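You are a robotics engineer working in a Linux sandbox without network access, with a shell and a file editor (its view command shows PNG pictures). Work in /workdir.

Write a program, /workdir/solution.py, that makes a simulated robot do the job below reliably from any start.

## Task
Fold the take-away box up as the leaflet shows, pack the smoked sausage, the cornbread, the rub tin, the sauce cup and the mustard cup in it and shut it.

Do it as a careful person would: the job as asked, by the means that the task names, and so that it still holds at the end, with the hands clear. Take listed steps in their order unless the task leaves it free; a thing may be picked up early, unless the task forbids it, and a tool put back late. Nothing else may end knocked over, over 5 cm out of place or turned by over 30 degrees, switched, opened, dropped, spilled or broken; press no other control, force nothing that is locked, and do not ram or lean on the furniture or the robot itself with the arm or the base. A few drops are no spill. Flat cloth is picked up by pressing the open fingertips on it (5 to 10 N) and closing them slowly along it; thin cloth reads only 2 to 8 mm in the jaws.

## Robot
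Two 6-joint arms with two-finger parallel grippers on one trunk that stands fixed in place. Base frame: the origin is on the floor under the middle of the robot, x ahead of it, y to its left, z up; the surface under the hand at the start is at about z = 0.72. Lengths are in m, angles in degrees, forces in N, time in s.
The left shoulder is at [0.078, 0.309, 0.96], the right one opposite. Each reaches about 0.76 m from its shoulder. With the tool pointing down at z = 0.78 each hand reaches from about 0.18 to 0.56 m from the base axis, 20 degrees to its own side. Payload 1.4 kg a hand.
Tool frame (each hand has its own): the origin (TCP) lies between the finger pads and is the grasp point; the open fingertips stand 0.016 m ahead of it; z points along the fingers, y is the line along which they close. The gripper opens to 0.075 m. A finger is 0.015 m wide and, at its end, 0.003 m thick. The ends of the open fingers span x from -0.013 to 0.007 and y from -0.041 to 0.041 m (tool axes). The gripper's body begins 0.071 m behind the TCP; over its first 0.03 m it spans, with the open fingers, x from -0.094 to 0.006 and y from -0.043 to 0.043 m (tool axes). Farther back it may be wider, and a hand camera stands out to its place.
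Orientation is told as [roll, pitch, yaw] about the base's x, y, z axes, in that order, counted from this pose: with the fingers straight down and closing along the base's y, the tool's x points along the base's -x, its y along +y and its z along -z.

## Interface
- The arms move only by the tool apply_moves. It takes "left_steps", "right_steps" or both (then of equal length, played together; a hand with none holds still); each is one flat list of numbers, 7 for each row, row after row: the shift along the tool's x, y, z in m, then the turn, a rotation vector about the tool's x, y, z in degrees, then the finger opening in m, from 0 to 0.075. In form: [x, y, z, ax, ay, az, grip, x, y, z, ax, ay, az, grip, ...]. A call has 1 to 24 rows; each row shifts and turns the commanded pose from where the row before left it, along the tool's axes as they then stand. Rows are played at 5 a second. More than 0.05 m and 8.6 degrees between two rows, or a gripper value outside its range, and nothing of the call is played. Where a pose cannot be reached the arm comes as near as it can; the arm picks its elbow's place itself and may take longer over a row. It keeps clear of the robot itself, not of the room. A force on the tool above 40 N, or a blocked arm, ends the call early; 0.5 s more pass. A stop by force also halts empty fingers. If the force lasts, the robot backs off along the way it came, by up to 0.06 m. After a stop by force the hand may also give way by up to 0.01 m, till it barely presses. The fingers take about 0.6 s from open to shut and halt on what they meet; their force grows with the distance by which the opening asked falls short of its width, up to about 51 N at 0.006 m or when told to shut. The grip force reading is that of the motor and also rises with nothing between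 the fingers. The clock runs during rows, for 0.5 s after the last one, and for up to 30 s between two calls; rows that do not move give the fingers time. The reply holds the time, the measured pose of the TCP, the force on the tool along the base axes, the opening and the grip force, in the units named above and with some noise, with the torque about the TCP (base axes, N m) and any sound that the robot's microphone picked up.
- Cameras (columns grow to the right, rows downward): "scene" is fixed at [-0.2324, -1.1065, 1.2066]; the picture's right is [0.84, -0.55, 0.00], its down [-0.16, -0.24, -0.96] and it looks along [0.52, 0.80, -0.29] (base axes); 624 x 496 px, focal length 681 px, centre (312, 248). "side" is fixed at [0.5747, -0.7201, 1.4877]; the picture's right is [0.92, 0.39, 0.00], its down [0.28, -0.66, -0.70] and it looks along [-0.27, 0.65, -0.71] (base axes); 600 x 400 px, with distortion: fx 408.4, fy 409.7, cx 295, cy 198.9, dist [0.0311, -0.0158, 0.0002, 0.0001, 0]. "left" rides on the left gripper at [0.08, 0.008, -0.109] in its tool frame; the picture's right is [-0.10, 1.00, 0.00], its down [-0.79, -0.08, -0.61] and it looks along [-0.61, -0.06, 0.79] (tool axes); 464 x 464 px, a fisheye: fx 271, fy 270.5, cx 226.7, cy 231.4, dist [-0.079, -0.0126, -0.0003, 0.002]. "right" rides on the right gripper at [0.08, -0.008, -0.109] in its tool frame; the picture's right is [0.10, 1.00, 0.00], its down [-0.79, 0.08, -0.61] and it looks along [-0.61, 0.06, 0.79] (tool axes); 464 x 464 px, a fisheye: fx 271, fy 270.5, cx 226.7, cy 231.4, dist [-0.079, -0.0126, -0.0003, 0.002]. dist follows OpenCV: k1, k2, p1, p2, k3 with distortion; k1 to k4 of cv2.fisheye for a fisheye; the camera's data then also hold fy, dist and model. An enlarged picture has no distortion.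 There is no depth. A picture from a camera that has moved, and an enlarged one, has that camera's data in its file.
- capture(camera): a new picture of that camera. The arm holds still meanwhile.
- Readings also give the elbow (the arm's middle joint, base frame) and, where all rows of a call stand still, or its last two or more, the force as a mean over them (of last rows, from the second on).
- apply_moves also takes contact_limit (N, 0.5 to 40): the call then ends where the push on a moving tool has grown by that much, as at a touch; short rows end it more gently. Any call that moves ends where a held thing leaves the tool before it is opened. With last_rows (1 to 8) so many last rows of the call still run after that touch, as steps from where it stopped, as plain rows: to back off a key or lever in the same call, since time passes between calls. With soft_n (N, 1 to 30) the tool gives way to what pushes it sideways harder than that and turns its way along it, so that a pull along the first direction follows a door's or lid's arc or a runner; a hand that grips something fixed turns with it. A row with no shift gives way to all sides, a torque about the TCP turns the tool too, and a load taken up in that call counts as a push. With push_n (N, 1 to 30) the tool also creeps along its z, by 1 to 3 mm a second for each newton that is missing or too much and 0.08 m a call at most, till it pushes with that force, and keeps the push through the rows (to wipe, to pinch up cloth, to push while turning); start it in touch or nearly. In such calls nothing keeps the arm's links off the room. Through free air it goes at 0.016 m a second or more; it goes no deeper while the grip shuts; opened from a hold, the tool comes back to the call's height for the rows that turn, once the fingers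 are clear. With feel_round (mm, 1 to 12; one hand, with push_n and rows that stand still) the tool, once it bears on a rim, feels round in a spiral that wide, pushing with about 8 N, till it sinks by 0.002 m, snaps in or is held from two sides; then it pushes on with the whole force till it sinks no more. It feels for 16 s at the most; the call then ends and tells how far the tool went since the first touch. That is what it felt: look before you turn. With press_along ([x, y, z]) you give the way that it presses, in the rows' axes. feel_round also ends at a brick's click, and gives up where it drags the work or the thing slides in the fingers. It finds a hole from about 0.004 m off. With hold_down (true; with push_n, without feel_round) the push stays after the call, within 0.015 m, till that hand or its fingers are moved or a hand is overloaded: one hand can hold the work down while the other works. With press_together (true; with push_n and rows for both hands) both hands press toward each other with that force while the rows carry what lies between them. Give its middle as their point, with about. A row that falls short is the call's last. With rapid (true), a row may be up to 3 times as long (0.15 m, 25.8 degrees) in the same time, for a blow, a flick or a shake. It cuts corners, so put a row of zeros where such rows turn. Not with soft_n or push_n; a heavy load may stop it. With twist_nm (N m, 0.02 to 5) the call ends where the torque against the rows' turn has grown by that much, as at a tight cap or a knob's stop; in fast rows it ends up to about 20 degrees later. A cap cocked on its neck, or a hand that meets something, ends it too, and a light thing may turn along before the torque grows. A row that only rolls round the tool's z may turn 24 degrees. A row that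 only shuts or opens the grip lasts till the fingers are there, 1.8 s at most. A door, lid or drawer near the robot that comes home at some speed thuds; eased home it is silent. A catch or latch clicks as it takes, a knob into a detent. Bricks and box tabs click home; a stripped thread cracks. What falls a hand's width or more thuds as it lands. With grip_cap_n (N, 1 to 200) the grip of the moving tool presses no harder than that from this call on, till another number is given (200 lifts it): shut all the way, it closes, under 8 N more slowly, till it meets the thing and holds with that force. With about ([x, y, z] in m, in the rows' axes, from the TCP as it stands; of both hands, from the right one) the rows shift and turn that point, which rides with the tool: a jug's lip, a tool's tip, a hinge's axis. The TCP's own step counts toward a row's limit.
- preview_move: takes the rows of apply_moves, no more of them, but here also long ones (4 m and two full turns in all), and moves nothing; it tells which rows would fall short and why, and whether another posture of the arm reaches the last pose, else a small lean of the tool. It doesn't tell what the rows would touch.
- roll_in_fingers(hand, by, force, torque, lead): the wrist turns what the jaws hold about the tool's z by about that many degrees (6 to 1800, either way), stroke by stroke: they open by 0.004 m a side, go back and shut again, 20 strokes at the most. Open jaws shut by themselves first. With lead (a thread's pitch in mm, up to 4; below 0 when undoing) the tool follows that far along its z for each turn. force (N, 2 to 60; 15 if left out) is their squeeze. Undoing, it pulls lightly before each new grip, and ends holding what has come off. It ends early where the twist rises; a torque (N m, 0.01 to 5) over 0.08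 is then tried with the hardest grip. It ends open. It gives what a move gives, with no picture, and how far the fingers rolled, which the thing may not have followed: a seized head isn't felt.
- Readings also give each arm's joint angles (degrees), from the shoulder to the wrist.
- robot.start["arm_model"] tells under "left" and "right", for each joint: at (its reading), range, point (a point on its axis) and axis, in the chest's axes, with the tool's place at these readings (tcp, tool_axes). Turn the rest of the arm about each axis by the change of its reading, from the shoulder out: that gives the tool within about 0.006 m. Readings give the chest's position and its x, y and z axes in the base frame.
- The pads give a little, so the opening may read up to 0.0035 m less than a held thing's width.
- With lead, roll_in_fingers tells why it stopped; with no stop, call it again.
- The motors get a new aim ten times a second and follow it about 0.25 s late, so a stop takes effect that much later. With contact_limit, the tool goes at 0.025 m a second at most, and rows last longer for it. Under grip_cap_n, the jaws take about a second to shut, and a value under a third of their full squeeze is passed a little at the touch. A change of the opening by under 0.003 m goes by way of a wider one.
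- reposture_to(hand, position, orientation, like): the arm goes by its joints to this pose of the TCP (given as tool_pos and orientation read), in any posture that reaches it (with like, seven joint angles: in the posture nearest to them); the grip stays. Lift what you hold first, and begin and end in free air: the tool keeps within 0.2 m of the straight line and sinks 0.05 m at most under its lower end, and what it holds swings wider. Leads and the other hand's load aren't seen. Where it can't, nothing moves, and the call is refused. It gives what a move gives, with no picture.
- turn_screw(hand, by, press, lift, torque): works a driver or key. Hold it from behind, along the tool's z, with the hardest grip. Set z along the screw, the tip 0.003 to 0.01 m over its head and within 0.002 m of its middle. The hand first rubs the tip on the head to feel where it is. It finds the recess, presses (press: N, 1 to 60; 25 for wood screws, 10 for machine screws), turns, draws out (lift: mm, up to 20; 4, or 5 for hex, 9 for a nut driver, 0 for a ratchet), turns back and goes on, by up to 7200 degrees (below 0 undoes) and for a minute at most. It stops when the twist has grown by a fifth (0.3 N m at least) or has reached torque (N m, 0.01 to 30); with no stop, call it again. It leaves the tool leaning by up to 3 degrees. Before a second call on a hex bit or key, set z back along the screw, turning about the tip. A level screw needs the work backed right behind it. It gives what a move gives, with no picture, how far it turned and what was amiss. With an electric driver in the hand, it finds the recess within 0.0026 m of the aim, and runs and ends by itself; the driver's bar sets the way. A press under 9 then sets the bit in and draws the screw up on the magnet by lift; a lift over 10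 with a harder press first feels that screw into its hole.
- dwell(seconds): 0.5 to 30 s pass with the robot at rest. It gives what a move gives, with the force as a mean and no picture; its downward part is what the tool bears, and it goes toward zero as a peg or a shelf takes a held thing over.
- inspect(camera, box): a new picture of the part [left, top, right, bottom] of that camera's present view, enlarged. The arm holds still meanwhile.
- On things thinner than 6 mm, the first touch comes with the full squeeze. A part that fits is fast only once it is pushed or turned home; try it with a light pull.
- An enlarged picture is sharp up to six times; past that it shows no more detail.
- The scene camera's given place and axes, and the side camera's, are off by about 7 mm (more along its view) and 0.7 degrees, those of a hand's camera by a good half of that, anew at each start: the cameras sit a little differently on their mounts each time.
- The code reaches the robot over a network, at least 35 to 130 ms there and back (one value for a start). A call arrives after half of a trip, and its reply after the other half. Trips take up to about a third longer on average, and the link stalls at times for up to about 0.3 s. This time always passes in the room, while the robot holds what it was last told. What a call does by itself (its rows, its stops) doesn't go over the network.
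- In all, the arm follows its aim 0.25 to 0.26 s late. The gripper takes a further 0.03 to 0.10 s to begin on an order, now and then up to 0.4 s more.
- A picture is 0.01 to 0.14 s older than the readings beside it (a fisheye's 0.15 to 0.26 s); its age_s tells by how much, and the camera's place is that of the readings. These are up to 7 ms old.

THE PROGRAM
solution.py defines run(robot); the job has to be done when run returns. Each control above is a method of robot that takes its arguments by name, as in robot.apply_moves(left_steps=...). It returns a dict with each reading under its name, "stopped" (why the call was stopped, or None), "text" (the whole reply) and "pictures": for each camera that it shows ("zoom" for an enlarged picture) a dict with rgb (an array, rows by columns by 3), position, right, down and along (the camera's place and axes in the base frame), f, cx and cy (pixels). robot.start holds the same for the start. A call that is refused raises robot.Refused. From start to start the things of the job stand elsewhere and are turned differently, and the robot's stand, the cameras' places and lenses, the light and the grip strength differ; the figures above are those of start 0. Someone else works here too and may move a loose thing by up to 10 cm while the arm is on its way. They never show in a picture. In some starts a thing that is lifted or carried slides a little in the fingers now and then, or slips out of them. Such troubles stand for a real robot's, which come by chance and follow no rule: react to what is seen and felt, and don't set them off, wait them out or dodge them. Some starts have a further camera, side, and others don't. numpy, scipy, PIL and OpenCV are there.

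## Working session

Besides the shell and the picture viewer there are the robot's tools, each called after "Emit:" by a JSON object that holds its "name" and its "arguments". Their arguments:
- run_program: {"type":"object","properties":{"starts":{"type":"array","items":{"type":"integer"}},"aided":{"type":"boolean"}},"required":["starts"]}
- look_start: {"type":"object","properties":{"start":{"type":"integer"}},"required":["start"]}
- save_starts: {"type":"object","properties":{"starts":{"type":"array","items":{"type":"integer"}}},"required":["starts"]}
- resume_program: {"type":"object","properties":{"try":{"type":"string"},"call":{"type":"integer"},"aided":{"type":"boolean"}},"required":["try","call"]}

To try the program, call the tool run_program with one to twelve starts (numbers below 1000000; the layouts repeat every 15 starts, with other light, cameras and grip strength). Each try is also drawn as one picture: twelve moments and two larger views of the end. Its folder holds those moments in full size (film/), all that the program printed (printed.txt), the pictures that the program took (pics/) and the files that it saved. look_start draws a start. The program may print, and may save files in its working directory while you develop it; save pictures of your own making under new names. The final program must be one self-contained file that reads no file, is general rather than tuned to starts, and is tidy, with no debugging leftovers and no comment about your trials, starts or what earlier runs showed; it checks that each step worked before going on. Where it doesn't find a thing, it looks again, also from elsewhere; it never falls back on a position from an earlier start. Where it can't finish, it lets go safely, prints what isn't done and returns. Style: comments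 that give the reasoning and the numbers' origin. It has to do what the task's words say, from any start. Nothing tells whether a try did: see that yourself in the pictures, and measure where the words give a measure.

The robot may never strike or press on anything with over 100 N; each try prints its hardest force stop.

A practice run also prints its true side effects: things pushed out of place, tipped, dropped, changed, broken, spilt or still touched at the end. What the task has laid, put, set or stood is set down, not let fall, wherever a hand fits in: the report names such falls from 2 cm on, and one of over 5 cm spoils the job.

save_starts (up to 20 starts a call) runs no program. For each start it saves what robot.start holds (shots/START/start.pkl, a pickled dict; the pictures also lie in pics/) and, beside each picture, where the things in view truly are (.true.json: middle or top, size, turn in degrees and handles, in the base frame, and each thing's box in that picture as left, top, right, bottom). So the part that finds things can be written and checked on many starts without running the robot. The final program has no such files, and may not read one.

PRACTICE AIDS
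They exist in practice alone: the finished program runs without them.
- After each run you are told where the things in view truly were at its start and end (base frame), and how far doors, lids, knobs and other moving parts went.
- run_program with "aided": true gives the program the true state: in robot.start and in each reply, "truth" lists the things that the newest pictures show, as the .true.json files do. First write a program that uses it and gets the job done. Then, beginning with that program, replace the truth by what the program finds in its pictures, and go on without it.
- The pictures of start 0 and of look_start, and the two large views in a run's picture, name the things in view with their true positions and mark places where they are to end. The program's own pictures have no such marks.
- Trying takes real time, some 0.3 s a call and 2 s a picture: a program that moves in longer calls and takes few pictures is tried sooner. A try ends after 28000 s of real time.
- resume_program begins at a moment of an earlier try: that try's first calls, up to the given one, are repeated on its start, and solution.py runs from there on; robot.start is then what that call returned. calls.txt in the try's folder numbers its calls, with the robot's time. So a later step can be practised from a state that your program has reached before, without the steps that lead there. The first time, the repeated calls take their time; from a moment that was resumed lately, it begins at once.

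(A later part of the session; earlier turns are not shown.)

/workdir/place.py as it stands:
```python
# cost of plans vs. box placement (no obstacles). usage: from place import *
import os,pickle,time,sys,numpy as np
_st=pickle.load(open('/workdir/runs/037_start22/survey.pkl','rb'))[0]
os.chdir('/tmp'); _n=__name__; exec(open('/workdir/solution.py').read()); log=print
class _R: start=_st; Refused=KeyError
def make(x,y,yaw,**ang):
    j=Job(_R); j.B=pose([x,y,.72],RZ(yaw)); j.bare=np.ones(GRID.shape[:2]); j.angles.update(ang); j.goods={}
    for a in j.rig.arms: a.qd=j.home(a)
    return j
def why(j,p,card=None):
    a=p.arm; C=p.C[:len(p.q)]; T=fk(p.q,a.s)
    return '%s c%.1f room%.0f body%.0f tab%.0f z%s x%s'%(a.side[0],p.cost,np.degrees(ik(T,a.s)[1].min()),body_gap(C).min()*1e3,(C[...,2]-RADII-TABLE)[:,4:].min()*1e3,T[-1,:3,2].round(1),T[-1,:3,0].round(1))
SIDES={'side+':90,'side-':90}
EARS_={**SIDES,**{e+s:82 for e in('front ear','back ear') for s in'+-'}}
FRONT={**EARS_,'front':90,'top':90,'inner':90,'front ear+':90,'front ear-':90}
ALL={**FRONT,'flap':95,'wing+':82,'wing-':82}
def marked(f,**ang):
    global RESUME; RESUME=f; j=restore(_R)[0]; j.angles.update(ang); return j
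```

```bash
cd /workdir && wc -l src/*.py && cat mk.sh && cat t17.py && cat tmp/p11.py
```

```text
  179 src/arm.py
   40 src/box.py
  107 src/cam.py
   92 src/dev.py
  575 src/job.py
   96 src/kin.py
  187 src/late.py
  155 src/main.py
  148 src/plan.py
  175 src/see.py
 1754 total
#!/bin/bash
# usage: [R=NNN:mark] ./mk.sh test.py
cd /workdir; cat src/kin.py src/arm.py src/box.py src/plan.py src/cam.py src/see.py src/job.py src/late.py src/main.py src/dev.py "$@" > solution.py
if [ -n "$R" ]; then d=$(ls -d runs/${R%%:*}*|head -1); f=/workdir/$d/mark_${R##*:}.pkl; echo "RESUME='$f'" >> solution.py; echo $d $(grep "MARK ${R##*:} " $d/log.txt); else echo "RESUME=None" >> solution.py; fi
def main(robot):
    job,rig,L,R=begin(robot); st=job.__dict__.get('stage',0)
    def pack(n):
        rig.run(); snap(job,(0,0,0),.3); T=rig.robot.truth
        job.__dict__.setdefault('goods',{}); D=job.B@inv(true_B(job)); at=lambda n:apply(D,T[n]['centre'])
        for k,g in GOODS.items():
            if k not in job.goods: job.goods[k]=(pose(at(k),RZ(T[k]['yaw'])),np.array([g[2],g[0],g[1]])/2)
        best=job.plan_pack(n,at(n)[:2],T[n]['yaw']); log('PLAN',n,best[0])
        try:
            if best[0]<30: job.pack(n,best[1])
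        except Trouble as e: log('TROUBLE',e); job.recover()
    def shut():
        job.swing_lid(180,*job.choose(['shut'],[])[1])
    def step(i):
        if i==3:
            try: job.do(*job.choose(['front'],job.ahead(3)))
            except Trouble as e: log('TROUBLE',e); job.recover(); job.measure(L,'floor')
            snap(job,half=.15)
            if not job.reached('front'): mark(job,'nofront'); raise Trouble('front')
        else: job.fold_up(i)
    steps=[lambda i=i:step(i) for i in range(len(STEPS))]+[lambda n=n:pack(n) for n in GOODS]+[shut]
    for i in range(st,len(steps)):
        steps[i]()
        if i in (0,1,5,7,12,13): snap(job,half=.2)
        job.stage=i+1; mark(job,'s%d'%(i+1))
import sys; sys.path.insert(0,'/workdir')
from place import *
j=marked('/workdir/runs/055_start20/mark_s6.pkl')
for x,y,yaw in ((.489,.092,152),(.437,.065,198),(.40,.05,180),(.42,0.08,165),(.38,.08,200)):
    j.B=pose([x,y,.72],RZ(yaw)); o=[]
    for part,st in (('raise',dict(back=0,lid=0)),('swing',dict(back=22,lid=0)),('shut',dict(back=48,lid=10))):
        j.angles.update(st); t=time.time(); b=j.plan(part); o.append('%s %.1f %s %.1fs'%(part,b[0],[(p.arm.side[0],round(p.cost,1)) for p in b[1:]],time.time()-t))
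    print(x,y,yaw,*o)
```

```bash
cd /workdir && cat src/late.py src/main.py
```

```text
# ---------------------------------------------------------------- the lid, and packing

LID = 0.168
# Width between the jaws, height, length, and place in the box: two rows with room for the fingers between them.
GOODS = {'smoked sausage': (0.022, 0.022, 0.1, (-0.028, -0.035)), 'cornbread': (0.046, 0.027, 0.046, (0.055, -0.03)),
         'rub tin': (0.049, 0.022, 0.049, (0, 0.033)), 'sauce cup': (0.044, 0.028, 0.044, (0.056, 0.033)),
         'mustard cup': (0.044, 0.028, 0.044, (-0.056, 0.033))}
BOARD = 0.728
HELD = 115


class Packer(Folder):
    def with_grip(self, plans, card):
        """The best of these plans together with a way for the other hand to hold the box by a side wall."""
        if not plans:
            return NOTHING
        other, grips = self.rig.other(plans[0].arm), []
        for name in ('side+', 'side-'):
            for y in (0.01, -0.02, -0.045):
                T = self.wall_grips(name, y)
                T = np.stack([T @ pose([0, 0, -0.06]), T], 1)
                grips += options(other, T, 0.03, 1 - T[:, 0, 2, 2] ** 2 + 10 * (0.01 - y), [card(name)] * 2, self.fixed, 14, self.B)
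        return pair(plans, grips)

    def take_hold(self, hold):
        self.look(hold.arm)
        hold.arm.line(self.B @ hold.T[1], v=0.1)
        self.rig.settle(hold.arm)
        hold.arm.stay(1, grip=0.0).stay(2, push=-7 * UP, at=TIP)
        self.rig.run()
        self.note('hold', hold.arm)
        if not 0.001 < hold.arm.width < 0.006:
            raise Trouble('the %s hand has missed the side wall' % hold.arm.side)

    def let_go(self, hold):
        hold.arm.stay(2, push=0 * UP).stay(1, grip=0.02).line(self.B @ hold.T[0])
        self.rig.run()

    def flap_poses(self, R, backs):
        """Tool poses that hold the flap while back wall and lid turn up together by these angles."""
        flap = np.array([self.B @ unfold({**self.angles, 'back': back})['flap'] for back in backs])
        return flap @ tip_at(np.array([0, 0.33, CARD / 2]), R)[..., None, :, :]

    def plan_raise(self, end=48):
        R = (RZ([0, 15, -15, 30, -30, 45, -45])[:, None] @ RX(90) @ RZ([0, 180])).reshape(-1, 3, 3)
        backs = np.linspace(self.angles['back'], end, 4)
        T = self.flap_poses(R, backs)
        T = np.concatenate([T[:, :1] @ pose([0, 0, -0.06]), T], 1)
        card, best = [self.card(['flap'], back=a) for a in backs[[0, *range(4)]]], NOTHING
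        for arm in self.rig.arms:
            lifts = options(arm, T, np.r_[0.04, 0.04, [0.003] * 3], 1 - R[:, 1, 2] ** 2, card, self.fixed, frame=self.B)
            for lift in lifts:
                lift.choice = R[lift.index]
            best = min(best, self.with_grip(lifts, lambda name: self.card([name], back=end)), key=lambda b: b[0])
        return best

    def raise_lid(self, lift, hold, end=48):
        """Lifts the lid by its standing flap, far enough for a finger to get behind it afterwards. The back wall's
        crease has to give first, or it stays the stiffer of the two."""
        arm = lift.arm
        self.bring(hold, lift)
        self.take_hold(hold)
        self.look(arm)
        T = self.flap_poses(lift.choice, np.linspace(self.angles['back'], end, 13))
        arm.line(T[0], v=0.1)
        self.rig.settle(arm)
        arm.stay(1, grip=0.0)
        for U in T[1:]:
            arm.line(U, n=1)
        self.rig.run()
        snap(self, (0, .1, .05), .2); self.note('raised', arm, hold.arm)
        self.rig.call('dwell', seconds=3)
        for U in T[-2:5:-1]:
            arm.line(U, n=1)
        arm.stay(1, grip=0.04).shift(-0.05 * arm.aim[:3, 2])
        self.rig.run()
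        self.let_go(hold)
        self.measure(arm, 'lid')

    def lid_poses(self, R, states):
        return np.concatenate([self.sweep(self.hinge('lid', back=back), R, LID, [lid], overlap=0.035) for back, lid in states], 1)

    def lid_states(self, end, n):
        """Back wall and lid on the way to a total of `end` degrees: the back wall goes first, till it meets the sides."""
        back, lid = self.angles['back'], self.angles['lid']
        totals = np.linspace(back + lid, end, n)
        backs = np.minimum(back + 0.75 * (totals - totals[0]), 90)
        return np.c_[backs, totals - backs]

    def plan_swing(self, end):
        states, local = self.lid_states(end, 7), self.B[:3, :3].T @ ATTITUDES
        overhang = np.degrees(np.arctan2(local[:, 1, 2], -local[:, 2, 2])) + 14 * np.abs(local[:, 1, 1]) + 45 * np.maximum(local[:, 1, 0], 0)
        use = (overhang < 10) & (np.arange(len(overhang)) % (1 + 2 * self.rough) == 0)
        T = self.lid_poses(ATTITUDES[use], states)
        ready = pose(0.025 * self.B[:3, 1]) @ T[:, :1]
        T = np.concatenate([pose(0.07 * UP) @ ready, ready, T], 1)
        card, best = [self.card(back=back, lid=lid) for back, lid in states[[0, 0, *range(7)]]], NOTHING
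        for arm in self.rig.arms:
            strokes = options(arm, T, 0.0, (LEAN[use] / 40) ** 2 + np.maximum(overhang[use] + 15, 0) / 25, card, self.fixed, frame=self.B)
            for stroke in strokes:
                stroke.all, stroke.C = stroke.C, stroke.C[:2 + (states.sum(1) < HELD + 12).sum()]
            best = min(best, self.with_grip(strokes, lambda name: self.card([name], back=90, lid=HELD - 90)), key=lambda b: b[0])
        return best

    def swing_lid(self, end, stroke, hold):
        """Pushes back wall and lid up and over from behind, till their creases make `end` degrees together."""
        arm, ahead = stroke.arm, -self.B[:3, 1]
        self.bring(hold, stroke)
        self.take_hold(hold)
        self.measure(arm, 'lid')
        states = self.lid_states(end, int((end - self.angles['back'] - self.angles['lid']) / 4))
        totals, (T,) = states.sum(1), self.lid_poses((self.B @ stroke.T[2])[None, :3, :3], states)
        arm.line(pose(-0.025 * ahead) @ T[0])
        self.rig.settle(arm)
        arm.line(T[0], v=0.05)

        def push(rows):
            for i in rows:
                a = rad(totals[i])
                arm.line(T[i], n=1, push=1.2 * (ahead * np.sin(a) + UP * np.cos(a)), at=TIP)
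                if i == rows[-1] or (totals[i] > 150 and i % 2):
                    snap(self, (0, 0, .07), .16); self.note('%s' % states[i].round(), arm)
            self.rig.run()

        push(np.flatnonzero(totals <= HELD + 0.1))
        if end > HELD:
            self.let_go(hold)
            if arm_gap(stroke.all, balls(hold.arm.qd, hold.arm.s, hold.arm.grip)).min() < 0.04:
                self.travel(hold.arm, self.home(hold.arm))
            push(np.flatnonzero(totals > HELD + 0.1))
            arm.stay(3, push=-6 * UP + 1 * ahead)
            snap(self, (0, 0, .05), .13); self.note('pressed', arm)
            self.rig.call('dwell', seconds=10); self.note('held', arm)
            arm.stay(3, push=0 * UP).shift(0.03 * UP, v=0.03)
            snap(self, (0, 0, .05), .13); self.note('eased', arm)
            arm.shift(0.1 * UP, v=0.06)
        else:
            self.rig.call('dwell', seconds=6)
            for U in T[totals > 55][-2::-2]:
                arm.line(U, n=1, push=0 * UP)
            arm.shift(0.06 * UP - 0.02 * ahead)
            self.rig.run()
            self.let_go(hold)
        snap(self, (0, 0, .05), .2)
        self.measure(arm, 'lid')

    def plan_pack(self, name, where, yaw):
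        width, height, length, place = GOODS[name]
        spins = np.arange(0, 360, {'smoked sausage': 180, 'cornbread': 90}.get(name, 15))
        sunk = max(0.003, height - 0.02)
        ways, costs = [], []
        for lean in (0, 12, -12, 24, -24, 36, -36):
            for flip in (0, 180):
                pick = tip_at(np.array([*where, BOARD + sunk]), RZ(yaw + spins) @ RY(lean) @ DOWN)
                put = np.broadcast_to(self.B @ tip_at(np.array([*place, CARD + sunk]), RZ(flip) @ RY(lean) @ DOWN), pick.shape)
                ways += list(np.stack([pose(0.09 * UP) @ pick, pick, put, pose(0.1 * UP) @ put], 1))
                costs += [(lean / 30) ** 2] * len(spins)
        ways, others = np.array(ways), [c for n, c in self.goods.items() if n != name]
        plans = []
        for arm in self.rig.arms:
            picks = {p.index: p for p in options(arm, ways[:, :2], OPEN, np.array(costs), [self.card() + others] * 2, self.fixed[:1], 400)}
            for put in options(arm, ways[:, :1:-1], width + 0.01, 0.0, [self.card(['floor']) + others] * 2, self.fixed[:1], 400, self.B):
                if put.index in picks:
                    pick = picks[put.index]
                    pick.put, pick.cost = put, pick.cost + put.cost + 0.1 * np.abs(pick.q[0] - put.q[0]).max()
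                    plans.append(pick)
        return alone(plans)

    def pack(self, name, pick):
        arm, put, (width, height, length, place) = pick.arm, pick.put, GOODS[name]
        self.bring(pick)
        self.approach(arm, pick.T[1])
        self.rig.run(grip_cap_n=15)
        arm.stay(1, grip=0.0).line(pick.T[0], v=0.12)
        self.rig.run(); self.note('picked ' + name, arm)
        other = self.rig.other(arm)
        if arm_gap(put.C, balls(other.qd, other.s, other.grip)).min() < 0.05:
            self.travel(other, self.home(other))
        self.travel(arm, put.q[0], margin=0.05)
        self.look(arm)
        self.approach(arm, self.B @ put.T[1])
        self.rig.run(); self.note('down', arm)
        arm.stay(1, grip=width + 0.01).line(self.B @ put.T[0], v=0.12)
        self.rig.run(grip_cap_n=200)
        self.goods[name] = (self.B @ pose([*place, CARD + height / 2]), np.array([length, width, height]) / 2)


# ---------------------------------------------------------------- the job, step by step

EARS = ('front ear+', 'front ear-', 'back ear+', 'back ear-')
# The leaflet's steps. Within one the order is free. For each part: the angles it is to leave, and the least that will do.
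STEPS = [{'side+': ({'side+': 93}, 90), 'side-': ({'side-': 93}, 90)},
         {ear: ({ear: 82}, 62) for ear in EARS},
         {'edge': ({'inner': 11}, 8)},
         {'front': ({'front': 90, 'top': 90, 'inner': 90}, 255)},
         {'flap': ({'flap': 95}, 90)},
         {'wing+': ({'wing+': 88}, 84), 'wing-': ({'wing-': 88}, 84)},
         {'raise': ({'back': 22, 'lid': 0}, 14)},
         {'swing': ({'back': 48, 'lid': 10}, 45)}]
FOLD_TO = {'wing': 160, 'flap': 162}
GOOD = 3.0
LIFTED = 11


class Job(Packer):
    def plan(self, part):
        if part in EARS:
            return self.plan_ear(part)
        if part.startswith('side'):
            stroke = self.plan_side(part)
            if self.angles[part] > LIFTED:
                return stroke
            pinch = self.plan_pinch(part)
            return (max(pinch[0], stroke[0]), *pinch[1:])
        special = {'edge': lambda: self.plan_pinch('inner'), 'front': self.plan_front, 'raise': self.plan_raise,
                   'swing': lambda: self.plan_swing(HELD), 'shut': lambda: self.plan_swing(180)}
        return special.get(part, lambda: self.plan_pinch(part))()

    def reached(self, part):
        goal, least = next(step[part] for step in STEPS if part in step)
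        return sum(self.angles[name] for name in (('front', 'top', 'inner') if part == 'edge' else goal)) >= least

    def slides(self, shifts, turns):
        """Those poses near the present one to which the box can be slid straight, clear of all else and well on the table."""
        places = unfold(self.angles)
        rim = apply(np.array([places[name] for name in MARK_PANEL[~MARK_CREASE]]), MARK_MIDDLE[~MARK_CREASE])
        at = lambda t: pose(self.B[:3, 3] + t * np.c_[shifts, np.zeros(len(shifts))], RZ(t * turns) @ self.B[:3, :3])
        room = [clearance(apply(at(t)[:, None], rim), self.fixed).min(1) for t in (0, 0.33, 0.67, 1)]
        # The floor has to bear the pins, and the blank's middle, which lies toward the lid, must not come near the edge.
        borne = self.inland(apply(at(1)[:, None], [[0, -0.05, 0], [0, 0.12, 0]])).min(1) > 0.055
        return borne & (np.min(room[1:3], 0) > np.minimum(room[0], 0) - 0.004) & (room[3] > np.minimum(room[0], 0.004)), at(1)

    def place_for(self, parts, later):
        """The pose of the box from which one of these parts can be done well, and as many as may be of the others and the
        later ones, each given with the angles that it will start from."""
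        B, angles, rng = self.B, self.angles, np.random.default_rng(0)

        def cost(goal, part, state, rough=True):
            self.B, self.angles, self.rough = goal, state, rough
            try:
                return self.plan(part)[0]
            finally:
                self.B, self.angles, self.rough = B, angles, False

        tried, centres = [], np.zeros((1, 3))
        for spread, count in (([0.09, 0.1, 20], 110), ([0.025, 0.03, 8], 50), ([0.012, 0.015, 4], 25)):
            moves = centres[rng.integers(len(centres), size=2000)] + rng.normal(size=(2000, 3)) * spread
            free, goals = self.slides(moves[:, :2], moves[:, 2])
            for move, goal in list(zip(moves[free], goals[free]))[:count]:
                costs = np.sort([min(cost(goal, part, angles), 60) for part in parts])
                score = 2 * costs[0] + np.minimum(costs[1:], 2 * GOOD).sum() / 2 + 3 * norm(move[:2]) + abs(move[2]) / 80
                for part, state in later:
                    score += min(cost(goal, part, state) if score < min(tried, default=[np.inf])[0] + 3 else np.inf, 2 * GOOD) / 3
                tried.append((score, *move))
            centres = np.array(sorted(tried)[:4] or [(0, 0, 0, 0)])[:, 1:]
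        best = NOTHING
        for _, *move in sorted(tried)[:8]:
            goal = self.slides(np.array([move[:2]]), np.array(move[2:]))[1][0]
            drag = self.plan_drag(goal)
            if drag[0] < 30:
                best = min(best, (min(cost(goal, part, angles, False) for part in parts) + drag[0] / 3, goal, drag[1]), key=lambda b: b[0])
            if best[0] < GOOD:
                break
        return best

    def choose(self, parts, later):
        """The part that goes best and its plans, after moving the box if none goes well where it lies."""
        for moves_left in (2, 1, 0):
            best, part = min(((self.plan(part), part) for part in parts), key=lambda b: b[0][0])
            log('PLAN', part, '%.1f' % best[0], [p.arm.side[0] for p in best[1:]])
            if best[0] < GOOD or not moves_left:
                break
            better = self.place_for(parts, later)
            log('PLACE %.1f' % better[0], *([better[1][:2, 3].round(3), np.degrees(np.arctan2(better[1][1, 0], better[1][0, 0])).round()] if better[1:] else []))
            if not better[0] < best[0] - 1.5:
                break
            self.drag(*better[1:])
        if best[0] > 30:
            raise Trouble('no way is found to fold the ' + part)
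        return part, best[1:]

    def crease(self, name, plan):
        """Pinches a panel up, and folds it on pass by pass."""
        self.bring(plan)
        self.look(plan.arm)
        for _ in range(7):
            if self.angles[name] <= LIFTED:
                self.pinch_up(name, plan)
            elif name.startswith('side'):
                return
            else:
                self.crimp(name, plan, FOLD_TO[name.rstrip('+-')])
            if self.reached(name):
                return

    def do(self, part, plans):
        if part in EARS:
            self.fold_ear(part, *plans)
        elif len(plans) == 2 and part.startswith('side'):
            self.fold_side(part, *plans)
        elif part == 'edge':
            self.bring(*plans)
            self.look(plans[0].arm)
            self.pinch_up('inner', *plans)
        elif part == 'front':
            self.roll_front(*plans)
        elif part == 'raise':
            self.raise_lid(*plans)
        elif part == 'swing':
            self.swing_lid(HELD, *plans)
        else:
            self.crease(part, *plans)

    def ahead(self, i):
        """The next few parts after step i, each with the angles that it will start from."""
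        state, later = dict(self.angles), []
        for k, step in enumerate(STEPS[i:]):
            later += [(part, dict(state)) for part in step if k]
            for goal, _ in step.values():
                state.update(goal)
        return later[:4]

    def fold_up(self, i):
        step = STEPS[i]
        for _ in range(3 * len(step) + 3):
            parts = [part for part in step if not self.reached(part)]
            if not parts:
                return
            try:
                self.do(*self.choose(parts, self.ahead(i)))
            except Trouble as trouble:
                log('TROUBLE', trouble)
                if 'no way is found' in str(trouble):
                    raise
                self.recover()
                self.sight.loosen(0.01, 3)
                for arm in self.rig.arms:
                    self.measure(arm, 'floor')
        if not all(map(self.reached, step)):
            raise Trouble('not folded far enough: ' + ', '.join(part for part in step if not self.reached(part)))
```

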